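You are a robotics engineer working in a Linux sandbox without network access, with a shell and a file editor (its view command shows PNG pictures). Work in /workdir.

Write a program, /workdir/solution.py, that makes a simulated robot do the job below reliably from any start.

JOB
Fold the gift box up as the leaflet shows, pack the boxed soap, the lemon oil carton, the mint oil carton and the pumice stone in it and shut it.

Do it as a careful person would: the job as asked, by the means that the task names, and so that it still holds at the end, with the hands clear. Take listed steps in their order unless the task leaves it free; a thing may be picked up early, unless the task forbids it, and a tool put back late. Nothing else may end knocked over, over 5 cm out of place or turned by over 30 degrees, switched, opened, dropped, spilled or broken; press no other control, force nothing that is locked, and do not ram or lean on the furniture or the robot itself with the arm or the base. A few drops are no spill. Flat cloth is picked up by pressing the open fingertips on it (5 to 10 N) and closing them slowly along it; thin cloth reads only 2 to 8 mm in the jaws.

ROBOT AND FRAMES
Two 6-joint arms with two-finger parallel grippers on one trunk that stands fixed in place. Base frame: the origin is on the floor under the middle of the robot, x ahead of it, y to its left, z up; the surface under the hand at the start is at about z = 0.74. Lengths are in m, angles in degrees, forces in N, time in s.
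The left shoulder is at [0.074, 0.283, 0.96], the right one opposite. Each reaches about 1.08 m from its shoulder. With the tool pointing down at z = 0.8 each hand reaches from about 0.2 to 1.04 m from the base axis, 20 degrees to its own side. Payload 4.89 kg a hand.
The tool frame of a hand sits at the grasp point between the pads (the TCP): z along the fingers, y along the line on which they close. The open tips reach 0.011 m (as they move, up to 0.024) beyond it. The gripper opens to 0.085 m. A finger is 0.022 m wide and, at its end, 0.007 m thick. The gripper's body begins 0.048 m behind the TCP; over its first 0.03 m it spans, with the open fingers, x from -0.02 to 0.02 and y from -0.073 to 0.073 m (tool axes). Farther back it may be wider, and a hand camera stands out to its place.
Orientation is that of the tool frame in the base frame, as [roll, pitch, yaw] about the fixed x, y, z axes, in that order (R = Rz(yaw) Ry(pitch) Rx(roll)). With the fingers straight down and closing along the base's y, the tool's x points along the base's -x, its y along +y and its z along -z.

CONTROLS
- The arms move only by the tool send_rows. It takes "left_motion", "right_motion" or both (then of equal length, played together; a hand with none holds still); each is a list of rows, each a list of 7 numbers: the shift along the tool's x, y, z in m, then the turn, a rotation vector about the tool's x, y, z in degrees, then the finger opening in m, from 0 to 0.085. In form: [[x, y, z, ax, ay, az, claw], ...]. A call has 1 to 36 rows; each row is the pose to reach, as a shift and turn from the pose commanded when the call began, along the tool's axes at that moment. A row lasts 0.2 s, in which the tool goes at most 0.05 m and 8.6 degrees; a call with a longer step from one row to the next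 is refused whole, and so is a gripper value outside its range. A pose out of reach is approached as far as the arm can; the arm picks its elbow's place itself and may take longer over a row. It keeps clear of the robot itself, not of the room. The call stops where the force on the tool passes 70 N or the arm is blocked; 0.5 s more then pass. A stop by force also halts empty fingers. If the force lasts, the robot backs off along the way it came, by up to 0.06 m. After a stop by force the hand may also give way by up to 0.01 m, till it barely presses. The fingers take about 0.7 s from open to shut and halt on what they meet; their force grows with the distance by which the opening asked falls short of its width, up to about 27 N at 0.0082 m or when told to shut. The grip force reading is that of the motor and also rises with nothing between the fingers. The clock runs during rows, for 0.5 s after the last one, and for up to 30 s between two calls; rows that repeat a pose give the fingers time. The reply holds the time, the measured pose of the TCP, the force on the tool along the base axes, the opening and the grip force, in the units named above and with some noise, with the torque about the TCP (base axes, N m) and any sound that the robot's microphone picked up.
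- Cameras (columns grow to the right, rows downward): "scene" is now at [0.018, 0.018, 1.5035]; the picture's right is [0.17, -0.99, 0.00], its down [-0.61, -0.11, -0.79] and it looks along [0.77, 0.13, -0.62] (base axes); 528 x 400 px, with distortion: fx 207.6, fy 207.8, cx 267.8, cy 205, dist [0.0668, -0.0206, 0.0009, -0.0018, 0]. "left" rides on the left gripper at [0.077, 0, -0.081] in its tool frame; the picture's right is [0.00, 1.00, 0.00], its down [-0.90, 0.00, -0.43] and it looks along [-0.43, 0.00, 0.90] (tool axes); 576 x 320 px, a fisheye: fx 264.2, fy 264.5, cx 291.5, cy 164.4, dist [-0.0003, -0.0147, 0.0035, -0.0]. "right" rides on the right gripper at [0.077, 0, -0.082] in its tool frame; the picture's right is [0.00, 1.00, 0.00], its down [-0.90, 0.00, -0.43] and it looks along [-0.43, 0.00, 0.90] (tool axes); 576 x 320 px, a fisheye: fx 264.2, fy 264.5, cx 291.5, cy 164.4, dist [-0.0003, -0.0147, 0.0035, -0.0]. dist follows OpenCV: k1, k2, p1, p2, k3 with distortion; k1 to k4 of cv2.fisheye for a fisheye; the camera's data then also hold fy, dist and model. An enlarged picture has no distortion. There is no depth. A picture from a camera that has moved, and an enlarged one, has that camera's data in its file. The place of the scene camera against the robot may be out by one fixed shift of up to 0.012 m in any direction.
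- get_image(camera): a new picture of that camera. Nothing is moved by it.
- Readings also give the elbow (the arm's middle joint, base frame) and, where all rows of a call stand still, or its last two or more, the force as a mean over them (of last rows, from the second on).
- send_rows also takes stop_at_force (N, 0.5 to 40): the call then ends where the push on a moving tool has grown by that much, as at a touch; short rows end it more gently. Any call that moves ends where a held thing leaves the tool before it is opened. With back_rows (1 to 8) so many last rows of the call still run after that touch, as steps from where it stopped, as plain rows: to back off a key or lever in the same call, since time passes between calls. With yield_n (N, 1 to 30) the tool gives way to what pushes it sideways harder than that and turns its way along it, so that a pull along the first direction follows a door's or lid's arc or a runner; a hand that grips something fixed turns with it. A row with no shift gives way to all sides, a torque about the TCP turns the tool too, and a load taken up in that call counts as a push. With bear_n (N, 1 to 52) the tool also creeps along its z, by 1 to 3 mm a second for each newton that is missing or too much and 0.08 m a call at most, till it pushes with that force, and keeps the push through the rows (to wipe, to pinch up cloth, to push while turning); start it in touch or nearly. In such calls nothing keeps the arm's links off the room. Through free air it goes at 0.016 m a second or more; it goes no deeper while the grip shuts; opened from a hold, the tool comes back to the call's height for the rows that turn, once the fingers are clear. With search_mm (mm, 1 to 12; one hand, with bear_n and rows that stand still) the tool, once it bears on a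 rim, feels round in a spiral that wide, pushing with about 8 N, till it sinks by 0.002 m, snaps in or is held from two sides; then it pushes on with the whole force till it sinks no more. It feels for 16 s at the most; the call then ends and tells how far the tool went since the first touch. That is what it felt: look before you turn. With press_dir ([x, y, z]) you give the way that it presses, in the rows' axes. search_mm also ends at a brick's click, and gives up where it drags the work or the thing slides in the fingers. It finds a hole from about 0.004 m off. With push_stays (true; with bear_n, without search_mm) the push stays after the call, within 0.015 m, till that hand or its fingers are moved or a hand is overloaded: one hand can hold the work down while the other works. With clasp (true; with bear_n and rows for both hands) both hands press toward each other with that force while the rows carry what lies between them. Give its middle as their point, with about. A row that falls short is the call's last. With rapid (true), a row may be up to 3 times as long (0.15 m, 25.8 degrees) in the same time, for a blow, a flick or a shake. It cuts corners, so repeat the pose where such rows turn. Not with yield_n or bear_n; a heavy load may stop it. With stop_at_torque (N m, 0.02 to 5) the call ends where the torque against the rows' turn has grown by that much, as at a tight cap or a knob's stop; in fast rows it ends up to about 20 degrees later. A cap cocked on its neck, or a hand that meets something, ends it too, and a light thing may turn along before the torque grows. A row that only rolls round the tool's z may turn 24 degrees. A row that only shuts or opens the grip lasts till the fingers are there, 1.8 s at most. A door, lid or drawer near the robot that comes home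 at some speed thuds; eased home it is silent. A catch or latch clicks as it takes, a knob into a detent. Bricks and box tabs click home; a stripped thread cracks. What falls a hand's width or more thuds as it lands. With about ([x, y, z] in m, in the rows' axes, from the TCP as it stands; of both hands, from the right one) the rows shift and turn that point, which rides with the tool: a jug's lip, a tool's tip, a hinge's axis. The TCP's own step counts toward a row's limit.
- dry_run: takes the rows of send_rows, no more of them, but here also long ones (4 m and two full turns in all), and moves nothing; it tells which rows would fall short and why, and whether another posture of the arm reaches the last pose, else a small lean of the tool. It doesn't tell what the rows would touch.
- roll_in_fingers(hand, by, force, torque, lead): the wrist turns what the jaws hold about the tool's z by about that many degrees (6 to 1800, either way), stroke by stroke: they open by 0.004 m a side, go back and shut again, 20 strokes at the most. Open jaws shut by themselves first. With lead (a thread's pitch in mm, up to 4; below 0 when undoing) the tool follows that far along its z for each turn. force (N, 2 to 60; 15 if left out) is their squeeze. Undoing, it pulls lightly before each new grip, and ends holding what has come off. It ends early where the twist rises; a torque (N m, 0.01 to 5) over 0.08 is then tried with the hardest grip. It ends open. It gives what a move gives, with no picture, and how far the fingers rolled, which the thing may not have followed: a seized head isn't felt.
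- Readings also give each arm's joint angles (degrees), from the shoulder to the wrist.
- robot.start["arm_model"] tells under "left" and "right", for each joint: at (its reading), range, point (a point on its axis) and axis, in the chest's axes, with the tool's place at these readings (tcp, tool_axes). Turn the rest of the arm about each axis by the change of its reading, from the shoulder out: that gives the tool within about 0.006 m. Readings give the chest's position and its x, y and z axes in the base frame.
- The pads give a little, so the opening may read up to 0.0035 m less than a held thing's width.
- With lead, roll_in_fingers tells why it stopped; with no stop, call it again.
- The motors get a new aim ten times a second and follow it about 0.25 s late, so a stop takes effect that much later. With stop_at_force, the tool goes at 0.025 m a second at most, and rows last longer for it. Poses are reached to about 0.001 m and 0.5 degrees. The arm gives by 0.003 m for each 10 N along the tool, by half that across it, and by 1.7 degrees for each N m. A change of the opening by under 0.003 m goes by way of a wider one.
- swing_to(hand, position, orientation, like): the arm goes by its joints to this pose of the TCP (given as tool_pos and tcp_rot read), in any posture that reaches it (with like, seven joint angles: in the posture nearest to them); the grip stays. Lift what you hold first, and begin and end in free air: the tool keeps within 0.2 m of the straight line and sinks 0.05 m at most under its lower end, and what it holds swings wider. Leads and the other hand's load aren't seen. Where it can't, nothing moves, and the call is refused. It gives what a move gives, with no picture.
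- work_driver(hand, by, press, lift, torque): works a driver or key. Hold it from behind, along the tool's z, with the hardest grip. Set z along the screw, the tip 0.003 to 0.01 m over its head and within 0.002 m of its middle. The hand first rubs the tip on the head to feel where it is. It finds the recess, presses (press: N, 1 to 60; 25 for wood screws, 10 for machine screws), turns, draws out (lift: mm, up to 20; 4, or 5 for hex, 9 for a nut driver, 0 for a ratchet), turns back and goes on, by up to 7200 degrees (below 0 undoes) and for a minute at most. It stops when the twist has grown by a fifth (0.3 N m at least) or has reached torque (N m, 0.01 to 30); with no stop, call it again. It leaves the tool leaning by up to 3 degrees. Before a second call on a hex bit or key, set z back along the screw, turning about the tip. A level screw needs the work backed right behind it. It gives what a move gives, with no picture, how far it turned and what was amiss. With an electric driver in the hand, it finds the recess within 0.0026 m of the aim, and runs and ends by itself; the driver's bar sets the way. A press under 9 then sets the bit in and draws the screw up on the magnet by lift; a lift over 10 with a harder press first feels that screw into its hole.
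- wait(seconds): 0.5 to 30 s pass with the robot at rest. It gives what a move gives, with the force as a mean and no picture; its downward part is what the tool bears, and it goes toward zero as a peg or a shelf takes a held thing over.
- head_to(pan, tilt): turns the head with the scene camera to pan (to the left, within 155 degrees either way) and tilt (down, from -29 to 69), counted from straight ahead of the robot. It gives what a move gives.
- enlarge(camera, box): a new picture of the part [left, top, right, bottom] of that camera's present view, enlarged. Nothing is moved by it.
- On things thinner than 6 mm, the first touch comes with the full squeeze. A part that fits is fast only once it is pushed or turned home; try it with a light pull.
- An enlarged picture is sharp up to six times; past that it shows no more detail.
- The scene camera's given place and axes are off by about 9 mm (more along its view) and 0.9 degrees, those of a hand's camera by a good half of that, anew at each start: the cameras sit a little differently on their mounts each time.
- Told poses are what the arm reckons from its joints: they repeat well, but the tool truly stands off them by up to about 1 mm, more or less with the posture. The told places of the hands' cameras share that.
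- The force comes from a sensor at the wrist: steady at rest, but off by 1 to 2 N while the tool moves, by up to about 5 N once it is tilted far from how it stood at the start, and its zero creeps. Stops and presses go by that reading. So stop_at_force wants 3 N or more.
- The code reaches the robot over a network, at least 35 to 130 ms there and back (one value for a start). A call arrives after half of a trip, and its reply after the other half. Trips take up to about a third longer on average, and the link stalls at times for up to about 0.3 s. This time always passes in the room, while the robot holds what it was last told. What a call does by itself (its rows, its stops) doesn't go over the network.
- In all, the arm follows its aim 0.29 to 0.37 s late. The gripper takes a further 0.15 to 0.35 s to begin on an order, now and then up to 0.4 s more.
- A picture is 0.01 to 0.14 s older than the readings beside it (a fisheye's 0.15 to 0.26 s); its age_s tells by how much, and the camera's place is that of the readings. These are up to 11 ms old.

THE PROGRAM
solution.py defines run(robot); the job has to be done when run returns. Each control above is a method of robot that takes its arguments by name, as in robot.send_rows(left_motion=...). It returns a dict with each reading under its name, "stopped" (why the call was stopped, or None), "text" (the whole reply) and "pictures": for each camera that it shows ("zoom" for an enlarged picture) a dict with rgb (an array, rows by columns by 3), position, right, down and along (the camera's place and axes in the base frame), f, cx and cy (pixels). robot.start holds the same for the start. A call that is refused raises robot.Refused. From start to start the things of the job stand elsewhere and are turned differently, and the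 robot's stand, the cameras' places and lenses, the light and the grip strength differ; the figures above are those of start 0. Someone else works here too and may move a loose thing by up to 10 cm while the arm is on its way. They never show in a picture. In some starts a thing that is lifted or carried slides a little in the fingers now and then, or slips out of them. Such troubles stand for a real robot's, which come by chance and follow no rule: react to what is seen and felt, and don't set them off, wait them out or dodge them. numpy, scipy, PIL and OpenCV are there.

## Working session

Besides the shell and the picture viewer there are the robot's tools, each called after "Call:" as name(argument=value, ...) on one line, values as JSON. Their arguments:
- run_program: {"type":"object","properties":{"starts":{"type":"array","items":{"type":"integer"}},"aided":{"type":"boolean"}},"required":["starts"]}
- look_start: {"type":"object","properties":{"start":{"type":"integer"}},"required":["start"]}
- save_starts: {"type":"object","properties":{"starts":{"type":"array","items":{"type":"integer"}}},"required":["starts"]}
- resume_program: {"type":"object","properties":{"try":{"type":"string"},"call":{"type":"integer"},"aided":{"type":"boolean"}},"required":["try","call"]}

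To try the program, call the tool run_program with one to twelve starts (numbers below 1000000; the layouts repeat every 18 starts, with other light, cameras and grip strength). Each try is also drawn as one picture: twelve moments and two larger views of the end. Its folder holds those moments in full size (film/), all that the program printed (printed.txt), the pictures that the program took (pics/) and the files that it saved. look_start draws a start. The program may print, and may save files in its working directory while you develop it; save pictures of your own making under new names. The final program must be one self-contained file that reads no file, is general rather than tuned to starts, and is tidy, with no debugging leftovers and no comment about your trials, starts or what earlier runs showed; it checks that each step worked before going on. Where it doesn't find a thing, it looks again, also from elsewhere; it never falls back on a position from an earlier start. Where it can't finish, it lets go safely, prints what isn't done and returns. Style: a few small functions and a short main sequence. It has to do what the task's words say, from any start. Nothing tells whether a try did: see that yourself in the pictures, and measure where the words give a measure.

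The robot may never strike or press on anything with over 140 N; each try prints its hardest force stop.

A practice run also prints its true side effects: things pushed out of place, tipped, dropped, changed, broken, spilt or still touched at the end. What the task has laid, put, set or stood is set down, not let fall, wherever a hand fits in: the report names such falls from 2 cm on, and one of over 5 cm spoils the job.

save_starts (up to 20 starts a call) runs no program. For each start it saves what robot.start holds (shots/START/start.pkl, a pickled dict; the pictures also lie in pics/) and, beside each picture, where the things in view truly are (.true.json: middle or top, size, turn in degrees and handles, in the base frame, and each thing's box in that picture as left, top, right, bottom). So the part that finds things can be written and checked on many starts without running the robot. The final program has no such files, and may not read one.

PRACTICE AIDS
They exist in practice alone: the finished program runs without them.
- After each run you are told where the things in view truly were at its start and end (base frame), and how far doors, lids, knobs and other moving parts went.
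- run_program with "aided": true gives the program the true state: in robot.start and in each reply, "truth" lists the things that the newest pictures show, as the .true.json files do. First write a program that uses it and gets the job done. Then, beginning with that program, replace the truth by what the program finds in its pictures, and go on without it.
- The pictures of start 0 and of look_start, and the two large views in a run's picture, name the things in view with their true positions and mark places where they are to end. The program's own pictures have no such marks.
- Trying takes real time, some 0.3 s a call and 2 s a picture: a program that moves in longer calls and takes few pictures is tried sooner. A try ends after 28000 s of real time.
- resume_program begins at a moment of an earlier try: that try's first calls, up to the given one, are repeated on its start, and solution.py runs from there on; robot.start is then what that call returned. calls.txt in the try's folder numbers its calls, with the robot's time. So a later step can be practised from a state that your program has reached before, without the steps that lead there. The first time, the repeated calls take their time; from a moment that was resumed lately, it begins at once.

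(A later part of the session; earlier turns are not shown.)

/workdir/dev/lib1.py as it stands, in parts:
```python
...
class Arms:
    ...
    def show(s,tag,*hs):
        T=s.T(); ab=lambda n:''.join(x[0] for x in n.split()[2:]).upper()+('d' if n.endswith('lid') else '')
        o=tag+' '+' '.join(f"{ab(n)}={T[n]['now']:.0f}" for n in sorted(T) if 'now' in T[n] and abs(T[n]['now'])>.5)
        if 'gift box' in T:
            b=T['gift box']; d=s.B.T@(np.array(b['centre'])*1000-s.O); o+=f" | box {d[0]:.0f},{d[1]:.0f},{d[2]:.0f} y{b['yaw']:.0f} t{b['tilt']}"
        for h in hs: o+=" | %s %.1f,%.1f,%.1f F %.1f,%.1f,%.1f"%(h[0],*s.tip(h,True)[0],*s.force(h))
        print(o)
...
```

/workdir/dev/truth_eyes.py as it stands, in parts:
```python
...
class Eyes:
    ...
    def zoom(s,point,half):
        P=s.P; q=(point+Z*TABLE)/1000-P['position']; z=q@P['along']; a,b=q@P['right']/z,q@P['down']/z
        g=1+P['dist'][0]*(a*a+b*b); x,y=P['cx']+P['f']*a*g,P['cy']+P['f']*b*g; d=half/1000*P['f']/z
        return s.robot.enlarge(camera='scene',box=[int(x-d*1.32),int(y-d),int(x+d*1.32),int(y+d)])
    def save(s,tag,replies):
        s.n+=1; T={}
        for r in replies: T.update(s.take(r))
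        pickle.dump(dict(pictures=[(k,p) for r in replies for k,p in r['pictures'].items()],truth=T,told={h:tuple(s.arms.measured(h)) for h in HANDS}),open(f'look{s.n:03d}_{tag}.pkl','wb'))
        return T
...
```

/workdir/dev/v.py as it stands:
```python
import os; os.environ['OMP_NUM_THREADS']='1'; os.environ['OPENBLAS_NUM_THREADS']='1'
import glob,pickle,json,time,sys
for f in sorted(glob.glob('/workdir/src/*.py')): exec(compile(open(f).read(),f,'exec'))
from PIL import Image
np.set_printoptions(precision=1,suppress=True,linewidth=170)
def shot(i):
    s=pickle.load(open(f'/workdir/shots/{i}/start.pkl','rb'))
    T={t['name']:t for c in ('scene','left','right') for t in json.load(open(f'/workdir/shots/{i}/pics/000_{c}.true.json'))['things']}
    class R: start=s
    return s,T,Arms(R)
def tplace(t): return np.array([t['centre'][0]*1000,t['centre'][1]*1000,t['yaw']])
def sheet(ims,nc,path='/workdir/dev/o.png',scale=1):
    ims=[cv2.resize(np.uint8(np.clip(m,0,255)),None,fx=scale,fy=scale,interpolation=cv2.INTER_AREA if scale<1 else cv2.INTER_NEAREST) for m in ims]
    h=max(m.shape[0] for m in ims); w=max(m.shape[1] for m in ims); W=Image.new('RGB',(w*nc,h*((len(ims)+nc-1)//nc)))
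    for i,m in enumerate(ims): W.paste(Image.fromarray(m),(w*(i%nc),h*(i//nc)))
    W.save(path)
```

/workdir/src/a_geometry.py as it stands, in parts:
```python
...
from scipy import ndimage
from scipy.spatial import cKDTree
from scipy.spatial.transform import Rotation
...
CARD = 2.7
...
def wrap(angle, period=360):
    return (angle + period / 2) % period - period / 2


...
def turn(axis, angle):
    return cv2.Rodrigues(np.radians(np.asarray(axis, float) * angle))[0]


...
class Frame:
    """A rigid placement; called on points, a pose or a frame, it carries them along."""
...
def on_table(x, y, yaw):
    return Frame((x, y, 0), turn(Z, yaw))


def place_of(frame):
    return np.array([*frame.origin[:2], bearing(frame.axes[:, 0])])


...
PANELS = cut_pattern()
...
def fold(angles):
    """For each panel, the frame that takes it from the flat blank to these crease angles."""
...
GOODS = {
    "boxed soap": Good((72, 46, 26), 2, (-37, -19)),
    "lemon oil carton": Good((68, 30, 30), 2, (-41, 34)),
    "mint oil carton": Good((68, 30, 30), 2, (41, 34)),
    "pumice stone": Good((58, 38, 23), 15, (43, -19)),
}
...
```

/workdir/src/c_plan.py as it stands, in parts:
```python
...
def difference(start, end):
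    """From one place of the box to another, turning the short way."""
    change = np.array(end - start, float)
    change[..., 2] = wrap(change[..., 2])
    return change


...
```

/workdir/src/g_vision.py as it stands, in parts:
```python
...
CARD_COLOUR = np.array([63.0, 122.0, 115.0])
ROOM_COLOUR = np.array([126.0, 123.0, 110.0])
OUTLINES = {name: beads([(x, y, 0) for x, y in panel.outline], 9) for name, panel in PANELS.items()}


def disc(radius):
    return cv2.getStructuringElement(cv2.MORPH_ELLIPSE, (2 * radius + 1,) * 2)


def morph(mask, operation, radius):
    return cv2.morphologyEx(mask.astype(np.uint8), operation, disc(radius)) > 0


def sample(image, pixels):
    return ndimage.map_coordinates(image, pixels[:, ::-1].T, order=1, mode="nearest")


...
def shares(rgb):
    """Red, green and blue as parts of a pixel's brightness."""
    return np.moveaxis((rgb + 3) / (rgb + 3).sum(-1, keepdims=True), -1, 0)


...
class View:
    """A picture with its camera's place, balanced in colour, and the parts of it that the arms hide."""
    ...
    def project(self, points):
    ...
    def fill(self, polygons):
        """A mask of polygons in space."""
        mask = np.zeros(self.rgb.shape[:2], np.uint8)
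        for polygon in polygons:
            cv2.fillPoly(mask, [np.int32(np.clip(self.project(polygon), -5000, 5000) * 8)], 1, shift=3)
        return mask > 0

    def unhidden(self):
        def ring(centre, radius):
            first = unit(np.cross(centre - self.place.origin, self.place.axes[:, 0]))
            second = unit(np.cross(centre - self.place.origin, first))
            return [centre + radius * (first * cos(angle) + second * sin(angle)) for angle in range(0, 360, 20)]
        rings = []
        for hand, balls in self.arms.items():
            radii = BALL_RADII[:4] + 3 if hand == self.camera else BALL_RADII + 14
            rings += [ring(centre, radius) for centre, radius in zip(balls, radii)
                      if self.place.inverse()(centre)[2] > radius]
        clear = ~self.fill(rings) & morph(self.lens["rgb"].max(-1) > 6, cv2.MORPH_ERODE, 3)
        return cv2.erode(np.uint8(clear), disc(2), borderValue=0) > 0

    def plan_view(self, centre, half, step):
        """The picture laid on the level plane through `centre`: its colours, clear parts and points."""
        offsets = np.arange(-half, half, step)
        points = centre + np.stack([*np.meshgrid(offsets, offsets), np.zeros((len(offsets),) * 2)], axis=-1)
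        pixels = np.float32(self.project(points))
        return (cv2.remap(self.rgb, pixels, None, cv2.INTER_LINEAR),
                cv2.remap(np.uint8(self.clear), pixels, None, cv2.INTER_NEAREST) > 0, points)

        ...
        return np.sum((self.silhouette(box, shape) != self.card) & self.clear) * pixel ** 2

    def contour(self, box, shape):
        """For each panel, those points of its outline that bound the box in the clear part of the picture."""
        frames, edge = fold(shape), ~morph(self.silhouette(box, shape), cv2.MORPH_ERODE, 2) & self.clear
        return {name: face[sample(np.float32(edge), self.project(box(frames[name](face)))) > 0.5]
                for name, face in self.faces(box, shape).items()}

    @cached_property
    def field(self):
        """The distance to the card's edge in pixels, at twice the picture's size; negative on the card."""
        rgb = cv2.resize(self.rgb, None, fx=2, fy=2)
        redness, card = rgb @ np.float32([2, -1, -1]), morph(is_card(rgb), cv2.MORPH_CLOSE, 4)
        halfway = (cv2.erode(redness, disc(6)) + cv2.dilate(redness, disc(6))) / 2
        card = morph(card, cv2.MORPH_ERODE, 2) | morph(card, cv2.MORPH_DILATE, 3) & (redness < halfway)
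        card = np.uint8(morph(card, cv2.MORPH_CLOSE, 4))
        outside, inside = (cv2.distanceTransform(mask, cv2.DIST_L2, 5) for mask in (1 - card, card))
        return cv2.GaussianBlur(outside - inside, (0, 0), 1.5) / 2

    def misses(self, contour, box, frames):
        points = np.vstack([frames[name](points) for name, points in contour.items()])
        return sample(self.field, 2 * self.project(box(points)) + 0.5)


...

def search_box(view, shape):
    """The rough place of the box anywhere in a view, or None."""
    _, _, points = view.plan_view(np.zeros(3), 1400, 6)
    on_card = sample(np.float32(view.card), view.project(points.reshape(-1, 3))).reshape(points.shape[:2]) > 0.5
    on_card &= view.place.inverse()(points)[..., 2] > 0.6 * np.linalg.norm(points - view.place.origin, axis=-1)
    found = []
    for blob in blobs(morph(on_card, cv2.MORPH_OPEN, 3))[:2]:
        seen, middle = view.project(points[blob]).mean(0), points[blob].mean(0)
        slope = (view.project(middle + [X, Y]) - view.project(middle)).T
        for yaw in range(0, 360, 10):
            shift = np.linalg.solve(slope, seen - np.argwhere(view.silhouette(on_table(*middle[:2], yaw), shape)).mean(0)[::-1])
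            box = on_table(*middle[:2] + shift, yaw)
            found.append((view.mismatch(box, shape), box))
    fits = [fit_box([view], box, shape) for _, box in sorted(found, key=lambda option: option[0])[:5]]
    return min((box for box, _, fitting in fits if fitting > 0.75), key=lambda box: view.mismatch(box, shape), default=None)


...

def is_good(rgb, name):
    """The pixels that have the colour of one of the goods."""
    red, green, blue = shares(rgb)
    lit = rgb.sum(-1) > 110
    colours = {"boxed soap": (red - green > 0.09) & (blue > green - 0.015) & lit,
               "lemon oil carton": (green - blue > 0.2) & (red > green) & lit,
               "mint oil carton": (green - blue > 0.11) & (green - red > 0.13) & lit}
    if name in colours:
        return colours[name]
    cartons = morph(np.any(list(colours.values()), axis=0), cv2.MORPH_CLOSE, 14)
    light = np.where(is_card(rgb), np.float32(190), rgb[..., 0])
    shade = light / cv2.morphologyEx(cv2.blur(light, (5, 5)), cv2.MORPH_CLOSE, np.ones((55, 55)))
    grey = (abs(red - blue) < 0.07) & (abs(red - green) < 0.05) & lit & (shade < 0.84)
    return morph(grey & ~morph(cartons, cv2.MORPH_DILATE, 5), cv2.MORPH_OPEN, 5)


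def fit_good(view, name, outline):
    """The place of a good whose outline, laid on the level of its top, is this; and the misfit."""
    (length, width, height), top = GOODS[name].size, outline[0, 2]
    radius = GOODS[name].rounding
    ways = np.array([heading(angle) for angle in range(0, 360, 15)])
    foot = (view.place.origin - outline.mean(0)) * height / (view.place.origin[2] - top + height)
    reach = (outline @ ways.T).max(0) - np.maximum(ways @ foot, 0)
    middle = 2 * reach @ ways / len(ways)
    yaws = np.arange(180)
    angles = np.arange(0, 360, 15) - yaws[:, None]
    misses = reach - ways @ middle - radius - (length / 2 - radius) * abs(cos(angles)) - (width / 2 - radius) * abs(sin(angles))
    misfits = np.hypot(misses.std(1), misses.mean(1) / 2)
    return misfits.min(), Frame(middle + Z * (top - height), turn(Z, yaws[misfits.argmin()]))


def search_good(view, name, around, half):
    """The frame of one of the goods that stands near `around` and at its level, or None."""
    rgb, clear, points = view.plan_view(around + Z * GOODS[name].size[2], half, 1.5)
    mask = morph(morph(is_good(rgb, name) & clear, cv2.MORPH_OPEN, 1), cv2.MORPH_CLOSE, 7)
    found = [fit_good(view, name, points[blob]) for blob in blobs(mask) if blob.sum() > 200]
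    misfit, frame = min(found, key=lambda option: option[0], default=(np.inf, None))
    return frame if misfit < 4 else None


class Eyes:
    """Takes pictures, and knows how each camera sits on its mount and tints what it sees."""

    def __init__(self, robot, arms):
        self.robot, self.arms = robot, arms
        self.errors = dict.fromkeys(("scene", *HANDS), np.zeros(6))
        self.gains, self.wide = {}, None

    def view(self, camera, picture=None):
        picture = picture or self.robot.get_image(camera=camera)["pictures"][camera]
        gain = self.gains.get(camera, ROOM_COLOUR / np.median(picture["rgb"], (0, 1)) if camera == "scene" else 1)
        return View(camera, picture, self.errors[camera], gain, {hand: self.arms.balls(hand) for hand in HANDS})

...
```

View /workdir/dev/o.png

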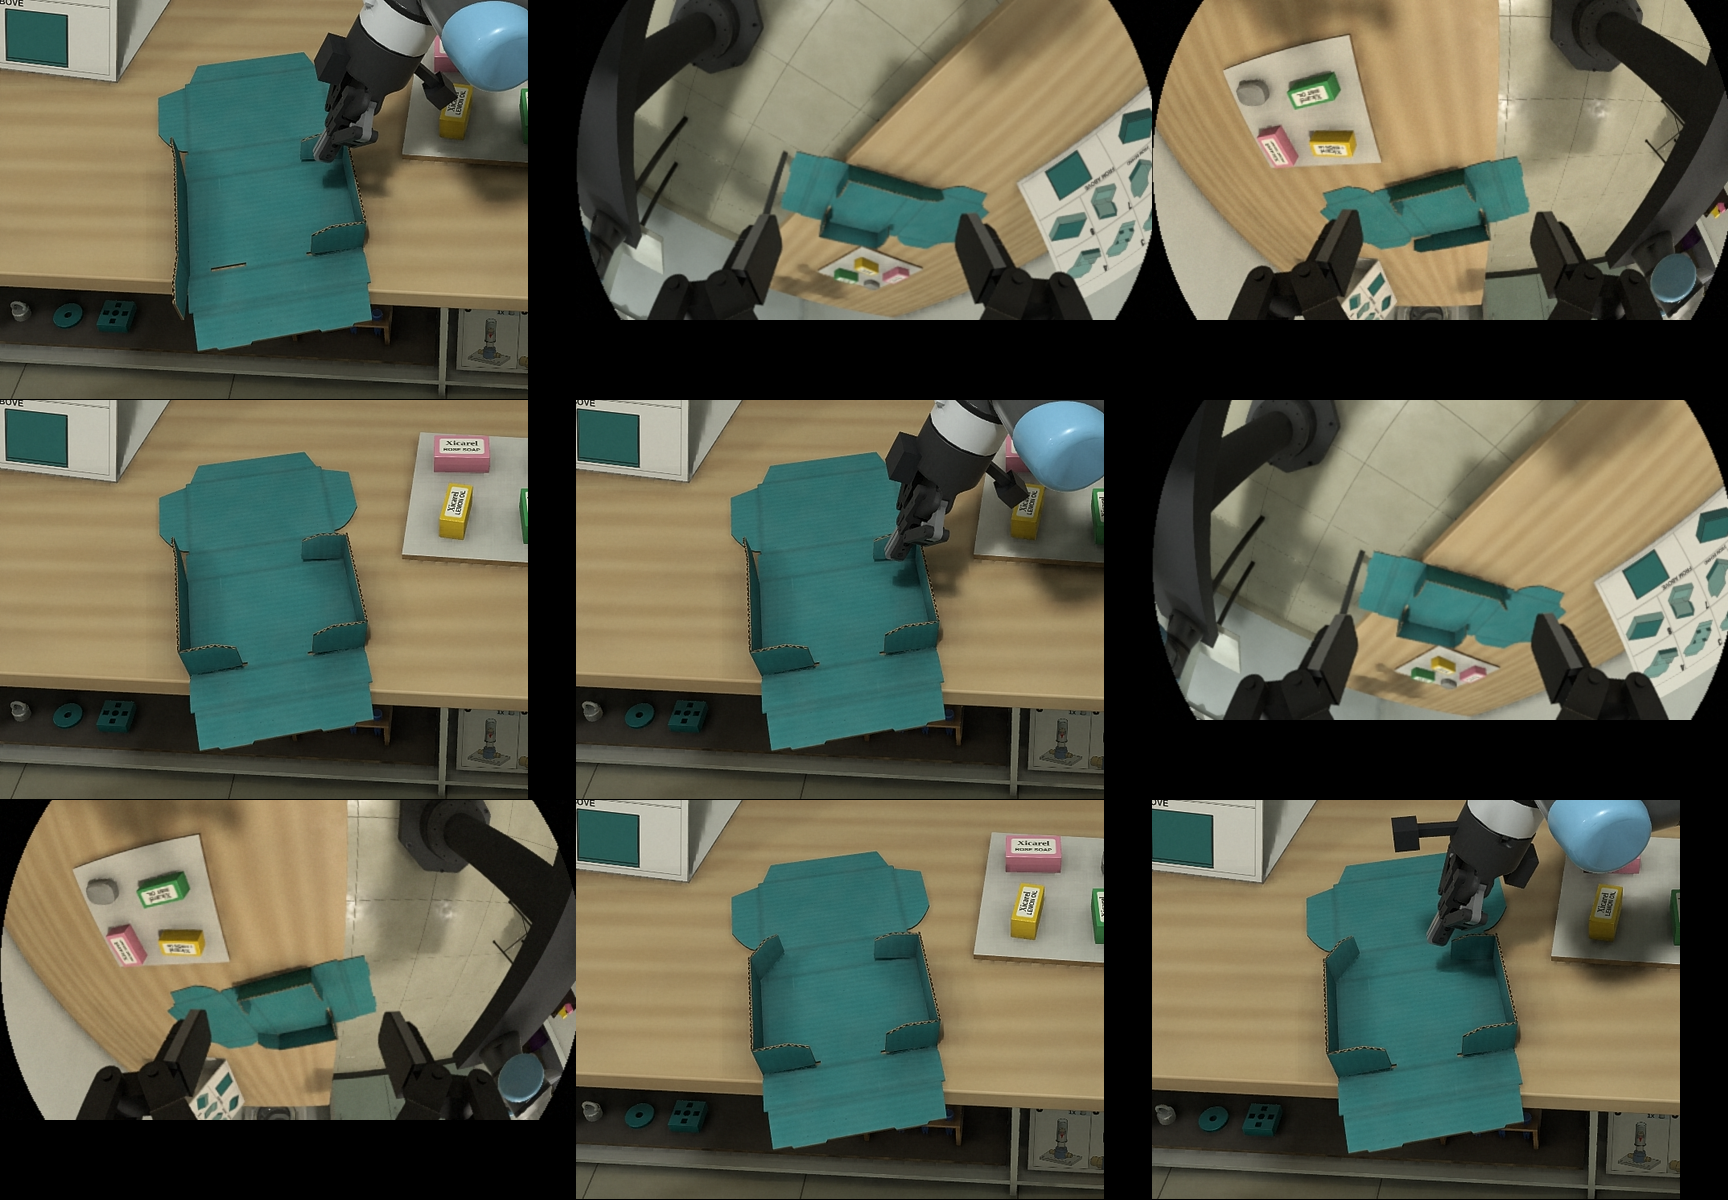

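```bash
cd /workdir; python3 - <<'E'
from PIL import Image
import glob
f=['runs/046_start9/pics/%s.png'%x for x in ('004_scene','013_scene','018_scene','029_scene','031_zoom','044_right')]+[sorted(glob.glob(f'runs/046_start{s}/pics/*zoom.png'))[1] for s in (0,3,5)]
W=Image.new('RGB',(576*3,400*3))
for i,x in enumerate(f):
    m=Image.open(x); W.paste(m,(576*(i%3),400*(i//3)))
W.save('dev/o.png'); print(f)
E
```

```text
['runs/046_start9/pics/004_scene.png', 'runs/046_start9/pics/013_scene.png', 'runs/046_start9/pics/018_scene.png', 'runs/046_start9/pics/029_scene.png', 'runs/046_start9/pics/031_zoom.png', 'runs/046_start9/pics/044_right.png', 'runs/046_start0/pics/006_zoom.png', 'runs/046_start3/pics/006_zoom.png', 'runs/046_start5/pics/006_zoom.png']
```

View /workdir/dev/o.png

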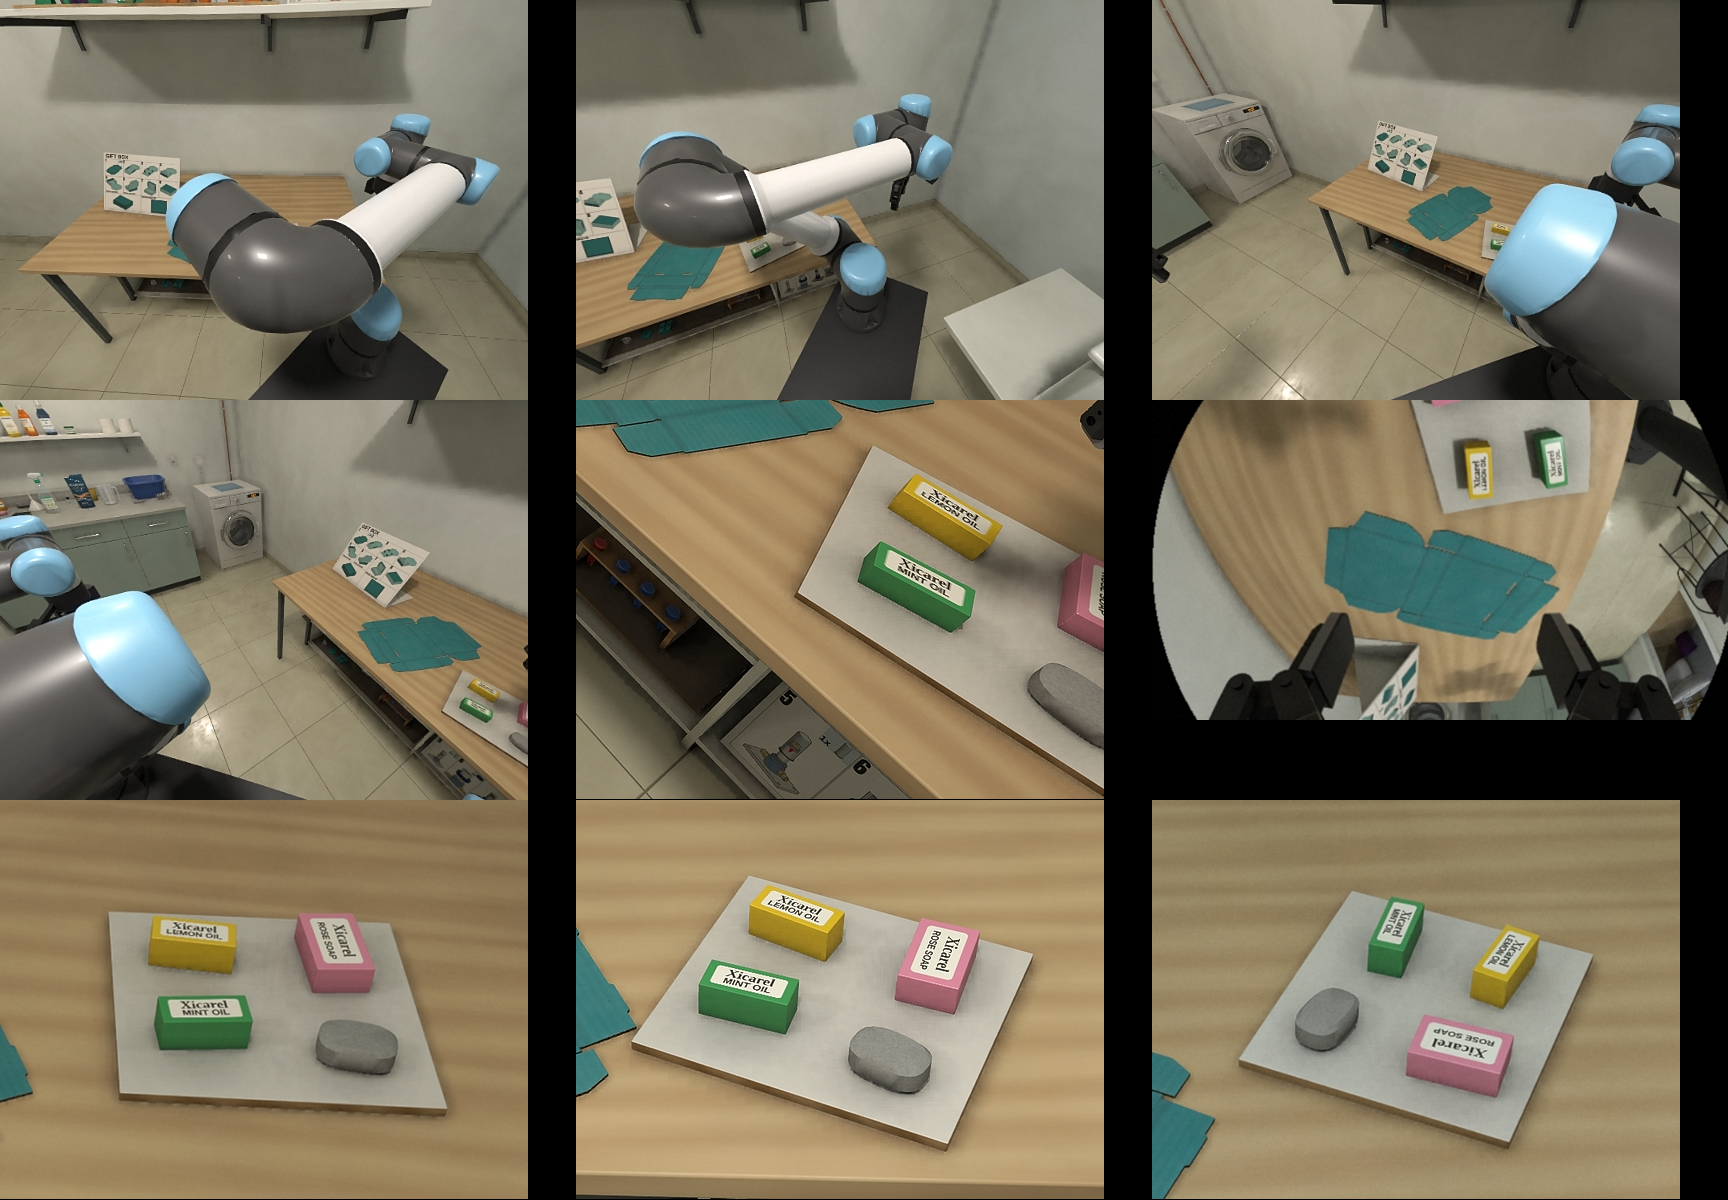

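```bash
cd /workdir; cat >> dev/v.py <<'E'
def load(p):
    d=pickle.load(open(p,'rb')); d['V']=[View(c,l,d['errors'][c],d['gains'].get(c,1),a) for c,l,a in d['views']]; return d
E
cat > /tmp/g1.py <<'E'
exec(open('/workdir/dev/v.py').read())
ims=[]
for s in (0,3,5,10,13,9):
    fs=sorted(glob.glob(f'/workdir/runs/046_start{s}/*_cal.pkl')); d=load(fs[-1]); t=d['truth']['pumice stone']
    vs=[load(f)['V'][0] for f in sorted(glob.glob(f'/workdir/runs/046_start{s}/*_good.pkl'))[:1]]+d['V'][3:4]
    print(s,d['gains'])
    for v in vs:
        rgb,clear,pts=v.plan_view(np.array([*tplace(t)[:2],32]),150,1.5)
        m=is_good(rgb,'pumice stone'); o=rgb.copy(); o[m&~morph(m,cv2.MORPH_ERODE,1)]=(255,0,0); o[~clear]*=0.5; ims.append(o)
        print(v.camera,rgb[100,100],np.round(shares(rgb)[:,100,100]*100))
sheet(ims,4,scale=2)
E
python3 /tmp/g1.py
```

```text
0 {'scene': array([1.2, 1.1, 1.1]), 'left': array([1.1, 1. , 1. ]), 'right': array([1., 1., 1.])}
scene [139.3 131.1 115.8] [36. 34. 30.]
right [0. 0. 0.] [33. 33. 33.]
3 {'scene': array([1.1, 1. , 1. ]), 'left': array([1. , 0.9, 0.9]), 'right': array([1.2, 1.1, 1.1])}
scene [158.  148.6 132.6] [36. 34. 30.]
right [147.7 136.5 121.6] [36. 34. 30.]
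5 {'scene': array([1.1, 1. , 1. ]), 'left': array([0.9, 0.9, 0.8]), 'right': array([0.8, 0.8, 0.8])}
scene [135.5 128.5 114.3] [36. 34. 30.]
right [138.9 133.  120.9] [35. 34. 31.]
10 {'scene': array([0.9, 0.9, 0.8]), 'left': array([0.8, 0.8, 0.8]), 'right': array([0.9, 0.8, 0.8])}
scene [143.3 137.  122.5] [36. 34. 30.]
right [141.4 136.  121.3] [35. 34. 30.]
13 {'scene': array([1.2, 1.1, 1.1]), 'left': array([1.1, 1. , 1. ]), 'right': array([1., 1., 1.])}
scene [131.8 124.7 110.4] [36. 34. 30.]
right [141.1 134.7 118.6] [36. 34. 30.]
9 {'scene': array([1.2, 1.2, 1.1]), 'right': array([1.1, 1.1, 1. ]), 'left': array([1.3, 1.2, 1.2])}
scene [144.1 137.5 122. ] [36. 34. 30.]
left [28.  25.4 20.9] [37. 34. 29.]/workdir/src/g_vision.py:222: RuntimeWarning: invalid value encountered in divide
  shade = light / cv2.morphologyEx(cv2.blur(light, (5, 5)), cv2.MORPH_CLOSE, np.ones((55, 55)))
```

View /workdir/dev/o.png

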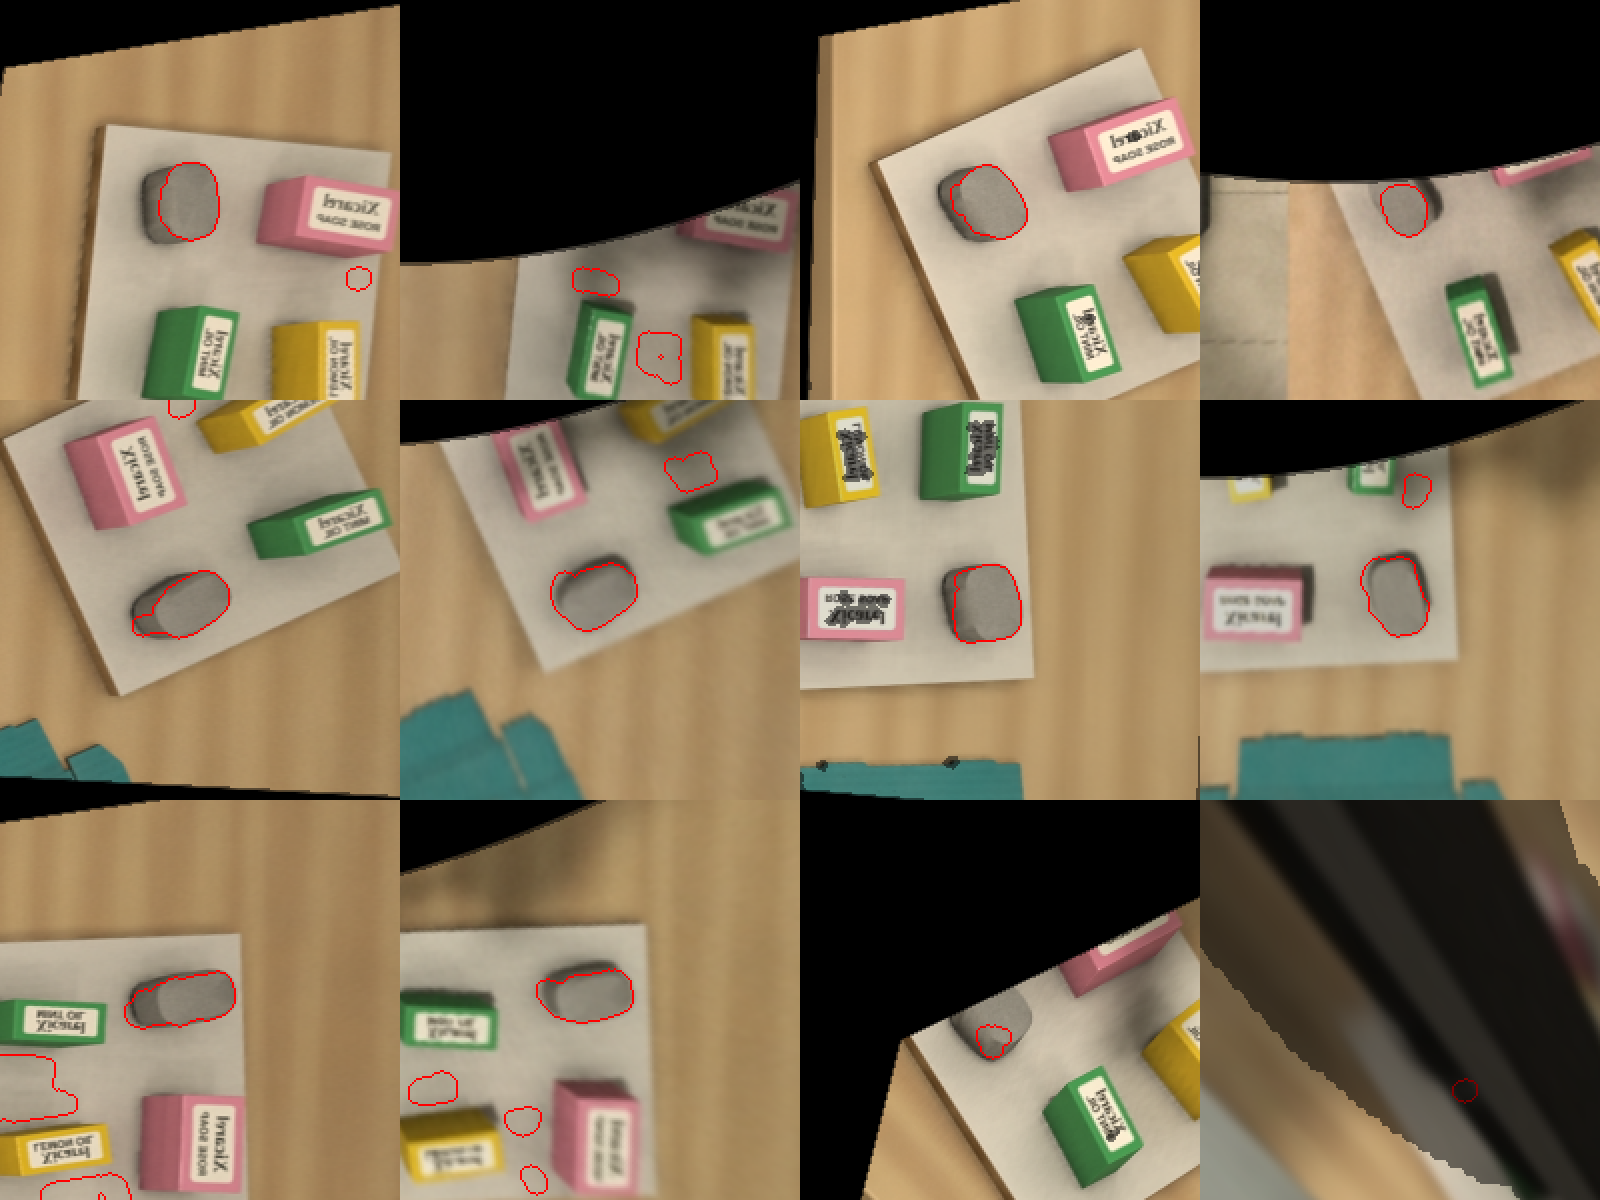

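```bash
cd /workdir; python3 - <<'E'
import re
p='src/g_vision.py'; s=open(p).read()
a=s.index('def is_good(rgb, name):'); b=s.index('class Eyes:')
s=s[:a]+'''def is_good(rgb, name):
    """The pixels that have the colour of one of the goods, labels included."""
    red, green, blue = shares(rgb)
    lit = rgb.sum(-1) > 110
    colours = {"boxed soap": (red - green > 0.09) & (blue > green - 0.025),
               "lemon oil carton": (green - blue > 0.2) & (red > green),
               "mint oil carton": (green - blue > 0.11) & (green - red > 0.13)}
    cartons = {name: morph(colour & lit, cv2.MORPH_CLOSE, 14) for name, colour in colours.items()}
    if name in cartons:
        return cartons[name]
    grey = (abs(red - blue - 0.05) < 0.065) & (abs(red - green - 0.02) < 0.04) & lit
    return grey & ~morph(np.any(list(cartons.values()), axis=0), cv2.MORPH_DILATE, 3)


def edge_ways(image, faint):
    """Edges as complex numbers: twice their direction, and a size that nears 1 above a `faint` contrast."""
    slopes = np.atleast_3d(cv2.Sobel(image, -1, 1, 0) + 1j * cv2.Sobel(image, -1, 0, 1)) / 8
    return np.sum(slopes ** 2, -1) / (np.sum(abs(slopes) ** 2, -1) + faint ** 2)


def likeness(name, yaw, foot):
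    """How a good looks laid on the level of its top: its top alone, and with its sides down to `foot`."""
    offsets = GRAIN * np.arange(-45, 46)
    points, good = np.dstack(np.meshgrid(offsets, offsets)), GOODS[name]
    layers = []
    for part in np.linspace(0, 1, 9):
        beyond = abs((points - part * foot) @ turn(Z, yaw)[:2, :2]) - np.array(good.size[:2]) / 2 + good.rounding
        layers.append(np.clip(0.5 - (np.linalg.norm(beyond.clip(0), axis=-1) - good.rounding) / GRAIN, 0, 1))
    return layers[0], layers[0] + np.max(layers, axis=0)


def search_good(view, name, around, half, yaws):
    """The frame of one of the goods that stands near `around` and at its level, or None."""
    height, eye = GOODS[name].size[2], view.place.origin - around
    rgb, clear, points = view.plan_view(around + Z * height, half, GRAIN)
    edges, colour = edge_ways(np.log(rgb + 20), 0.05) * clear, np.float32(is_good(rgb, name) & clear)
    found = []
    for yaw in yaws:
        top, whole = likeness(name, yaw, eye[:2] * height / eye[2])
        outline = edge_ways(whole, 0.3)
        scores = correlate(edges, outline, "same").real / abs(outline).sum() * correlate(colour, top, "same") / top.sum()
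        found.append((scores.max(), yaw, points.reshape(-1, 3)[scores.argmax()]))
    score, yaw, middle = max(found, key=lambda option: option[0])
    search_good.score = score
    return Frame(middle - Z * height, turn(Z, yaw)) if score > 0.3 else None


'''+s[b:]
s=s.replace('ROOM_COLOUR = np.array([126.0, 123.0, 110.0])\n','ROOM_COLOUR = np.array([126.0, 123.0, 110.0])\nGRAIN = 1.5\n')
s=s.replace('''        clear = ~self.fill(rings) & morph(self.lens["rgb"].max(-1) > 6, cv2.MORPH_ERODE, 3)
''','''        clear = ~self.fill(rings) & morph(ndimage.binary_fill_holes(self.lens["rgb"].max(-1) > 6), cv2.MORPH_ERODE, 3)
''')
s=s.replace('''    def misses(self, contour''','''    @cached_property
    def streaks(self):
        """Thin lines in the picture, such as the card's cut edges."""
        red = np.log(self.rgb[..., 0] + 20)
        thin = cv2.morphologyEx(red, cv2.MORPH_CLOSE, disc(3)) - cv2.morphologyEx(red, cv2.MORPH_OPEN, disc(3))
        return cv2.GaussianBlur(thin, (0, 0), 1.5) * self.clear

    def misses(self, contour''')
s=s.replace('''def search_box(view''','''def ear_angle(views, box, shape, name):
    """An ear's angle, told by the streak of its upper edge; the ears' outlines hardly show."""
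    start, end = np.array([(*corner, CARD / 2) for corner in PANELS[name].outline[:2:-1]])
    edge, angles = np.linspace(start, end, 20)[4:], np.arange(0, 121, 3)
    scores = []
    for angle in angles:
        points = box(fold({**shape, name: angle})[name](edge))
        scores.append(sum(np.percentile(sample(view.streaks, view.project(points)), 25) for view in views))
    ear_angle.scores = scores
    return angles[np.argmax(scores)] if max(scores) > 0.15 else 0


def search_box(view''')
open(p,'w').write(s)
p='src/a_geometry.py'; s=open(p).read()
s=s.replace('from scipy.spatial import cKDTree','from scipy.signal import correlate\nfrom scipy.spatial import cKDTree'); open(p,'w').write(s)
E
cat > /tmp/g2.py <<'E'
exec(open('/workdir/dev/v.py').read())
for s in (0,3,5,10,13,9):
    fs=sorted(glob.glob(f'/workdir/runs/046_start{s}/*_cal.pkl')); d=load(fs[-1])
    vs=[load(f)['V'][0] for f in sorted(glob.glob(f'/workdir/runs/046_start{s}/*_good.pkl'))[:1]]+d['V'][3:4]
    for v in vs:
        o=[]
        for n in GOODS:
            t=tplace(d['truth'][n]); t0=time.time()
            f=search_good(v,n,np.array([*tplace(d['truth']['goods board'])[:2],9]),190,range(0,180,10)); sc=search_good.score
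            if f: f=search_good(v,n,f.origin,70,place_of(f)[2]+np.arange(-12,13,2))
            e=difference(t,place_of(f)) if f else np.zeros(3)+np.nan; e[2]=wrap(e[2],180)
            o.append('%.2f %.2f %s'%(sc,search_good.score,e))
        print(s,v.camera,' | '.join(o),'%.1fs'%(time.time()-t0))
E
python3 /tmp/g2.py
cat > /tmp/g3.py <<'E'
exec(open('/workdir/dev/v.py').read())
for s in (13,3,10,0):
  for f in sorted(glob.glob(f'/workdir/runs/046_start{s}/*_look.pkl'))[2:]:
    d=load(f); o=[]
    for n in PANELS:
        if 'ear' in n and d['shape'][PANELS[n].parent]>60:
            a=ear_angle(d['V'],on_table(*d['box']),d['shape'],n); sc=np.array(ear_angle.scores); far=abs(np.arange(0,121,3)-3*sc.argmax())>18
            o.append('%4d/%4.0f %.2f %.2f'%(a,d['truth'].get('gift box '+n,{}).get('now',np.nan),sc.max(),sc[far].max()))
    print(s,f[-12:-9],' | '.join(o))
E
python3 /tmp/g3.py
```

```text
0 scene 0.76 0.77 [-2.5 -2.   0. ] | 0.73 0.78 [-1.5 -0.5  0. ] | 0.72 0.81 [-2. -1. -1.] | 0.63 0.68 [-6.  -0.5  0. ] 0.4s
0 right 0.19 0.19 [nan nan nan] | 0.37 0.35 [-1.5 -2.  -2. ] | 0.61 0.76 [-2. -1. -1.] | 0.30 0.26 [nan nan nan] 0.4s
3 scene 0.75 0.75 [ 0.  -0.5 -1. ] | 0.87 0.83 [-1.  0. -1.] | 0.77 0.83 [-2.5  0.5  0. ] | 0.59 0.66 [-4.   0.5 -3. ] 0.4s
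3 right 0.05 0.05 [nan nan nan] | 0.84 0.76 [0.5 1.5 1. ] | 0.67 0.72 [-1.  2.  0.] | 0.39 0.42 [ 30.5 134.   13. ] 0.4s
5 scene 0.66 0.71 [-2.   2.5  0. ] | 0.79 0.81 [-2.5  3.   0. ] | 0.84 0.82 [-2.   2.5 -1. ] | 0.67 0.70 [-5.  3.  2.] 0.4s
5 right 0.34 0.40 [-0.5 -0.5  0. ] | 0.19 0.19 [nan nan nan] | 0.27 0.27 [nan nan nan] | 0.57 0.58 [-0.5 -1.5  0. ] 0.4s
10 scene 0.64 0.76 [-3.   0.5  1. ] | 0.79 0.83 [-1.5  1.5 -1. ] | 0.84 0.84 [-2.  1.  0.] | 0.68 0.64 [-4.  1.  1.] 0.4s
10 right 0.58 0.64 [-1.5  0.5  1. ] | 0.01 0.01 [nan nan nan] | 0.08 0.08 [nan nan nan] | 0.70 0.65 [ 0.5 -2.   5. ] 0.4s
13 scene 0.66 0.74 [ 1.5 -3.5  0. ] | 0.81 0.87 [ 0. -3.  0.] | 0.80 0.87 [ 1.  -2.5 -1. ] | 0.77 0.76 [-3. -3.  0.] 0.4s
13 right 0.63 0.56 [ 0. -2. -2.] | 0.28 0.28 [nan nan nan] | 0.61 0.72 [-0.5 -2.5 -1. ] | 0.63 0.64 [-4.5 -4.5 -2. ] 0.4s
9 scene 0.09 0.09 [nan nan nan] | 0.78 0.80 [-2.  2. -1.] | 0.72 0.82 [-1.5  2.   0. ] | 0.33 0.36 [186.   80.5 -87. ] 0.4s
9 left -0.00 -0.00 [nan nan nan] | -0.00 -0.00 [nan nan nan] | -0.00 -0.00 [nan nan nan] | 0.19 0.19 [nan nan nan] 0.3s
13 061    0/  -8 0.20 0.09 |    0/  -8 0.34 0.09 |    0/  -8 0.14 0.07 |    0/  -8 0.26 0.10
13 076    0/  -8 0.16 0.08 |    0/  -8 0.29 0.08 |   84/  86 0.46 0.16 |    0/  -8 0.28 0.09
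13 091    0/  -8 0.17 0.09 |    0/  -8 0.31 0.08 |   84/  86 0.41 0.15 |   87/  85 0.34 0.15
13 106   84/  86 0.58 0.23 |    0/  -8 0.31 0.08 |   84/  86 0.43 0.15 |   87/  85 0.31 0.14
13 121   84/  86 0.51 0.20 |   39/  37 0.35 0.13 |   84/  86 0.48 0.19 |   87/  85 0.31 0.13
3 062    0/  -4 0.19 0.08 |    0/  -4 0.11 0.08 |    0/  -8 0.41 0.08 |    0/  -8 0.37 0.09
3 077    0/  -4 0.23 0.07 |    0/  -4 0.13 0.07 |   81/  85 0.55 0.14 |    0/  -8 0.40 0.09
3 092    0/  -4 0.22 0.09 |    0/  -4 0.10 0.07 |   81/  85 0.63 0.18 |   93/  86 0.32 0.09
3 107   78/  84 0.53 0.15 |    0/  -4 0.11 0.06 |   81/  85 0.56 0.14 |   93/  86 0.35 0.10
3 122   81/  84 0.56 0.15 |   78/  86 0.17 0.12 |   81/  85 0.65 0.14 |   93/  86 0.39 0.10
10 059    3/  -4 0.21 0.09 |    0/  -3 0.11 0.05 |    0/ -10 0.21 0.05 |    0/ -10 0.23 0.10
10 074    3/  -4 0.24 0.09 |    0/  -3 0.10 0.05 |   81/  85 0.43 0.10 |    0/ -10 0.21 0.09
10 089    3/  -4 0.18 0.08 |    0/  -3 0.10 0.05 |   81/  84 0.47 0.08 |   90/  84 0.37 0.10
10 104   84/  87 0.47 0.08 |    0/  -3 0.11 0.05 |   81/  84 0.44 0.08 |   90/  84 0.41 0.09
10 119   84/  87 0.51 0.10 |    0/  86 0.10 0.09 |   81/  84 0.49 0.08 |   90/  84 0.37 0.09
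0 094    0/  -7 0.26 0.12 |    0/  -7 0.48 0.10 |    0/ -10 0.06 0.06 |    0/ -10 0.11 0.10
0 104    0/  -7 0.28 0.12 |    0/  -7 0.47 0.11 |    0/ -10 0.06 0.05 |    0/ -10 0.15 0.11
0 119    0/  -7 0.28 0.14 |    0/  -7 0.49 0.10 |   87/  86 0.35 0.12 |    0/ -10 0.12 0.11
0 129    0/  -7 0.19 0.13 |    0/  -7 0.40 0.09 |   84/  85 0.25 0.18 |  120/ -10 0.17 0.10
0 134    0/  -7 0.34 0.14 |    0/  -7 0.47 0.09 |   81/  85 0.34 0.32 |  120/ -10 0.22 0.13
```

```bash
cd /workdir; cat > /tmp/g4.py <<'E'
exec(open('/workdir/dev/v.py').read())
ims=[]
for f in ('046_start10/119','046_start3/122','046_start0/134'):
    d=load(f'/workdir/runs/{f}_look.pkl'); box=on_table(*d['box']); v=d['V'][0]
    o=v.lens['rgb'].copy(); fr=fold(d['shape'])
    for n in PANELS:
        for x,y in v.project(box(fr[n](np.array([(*c,CARD/2) for c in PANELS[n].outline])))): cv2.circle(o,(int(x),int(y)),1,(255,0,0),-1)
    ims+=[o,np.dstack([v.streaks*600]*3),d['V'][1].lens['rgb']]
sheet(ims,3)
E
python3 /tmp/g4.py
```

```text
(no output)
```

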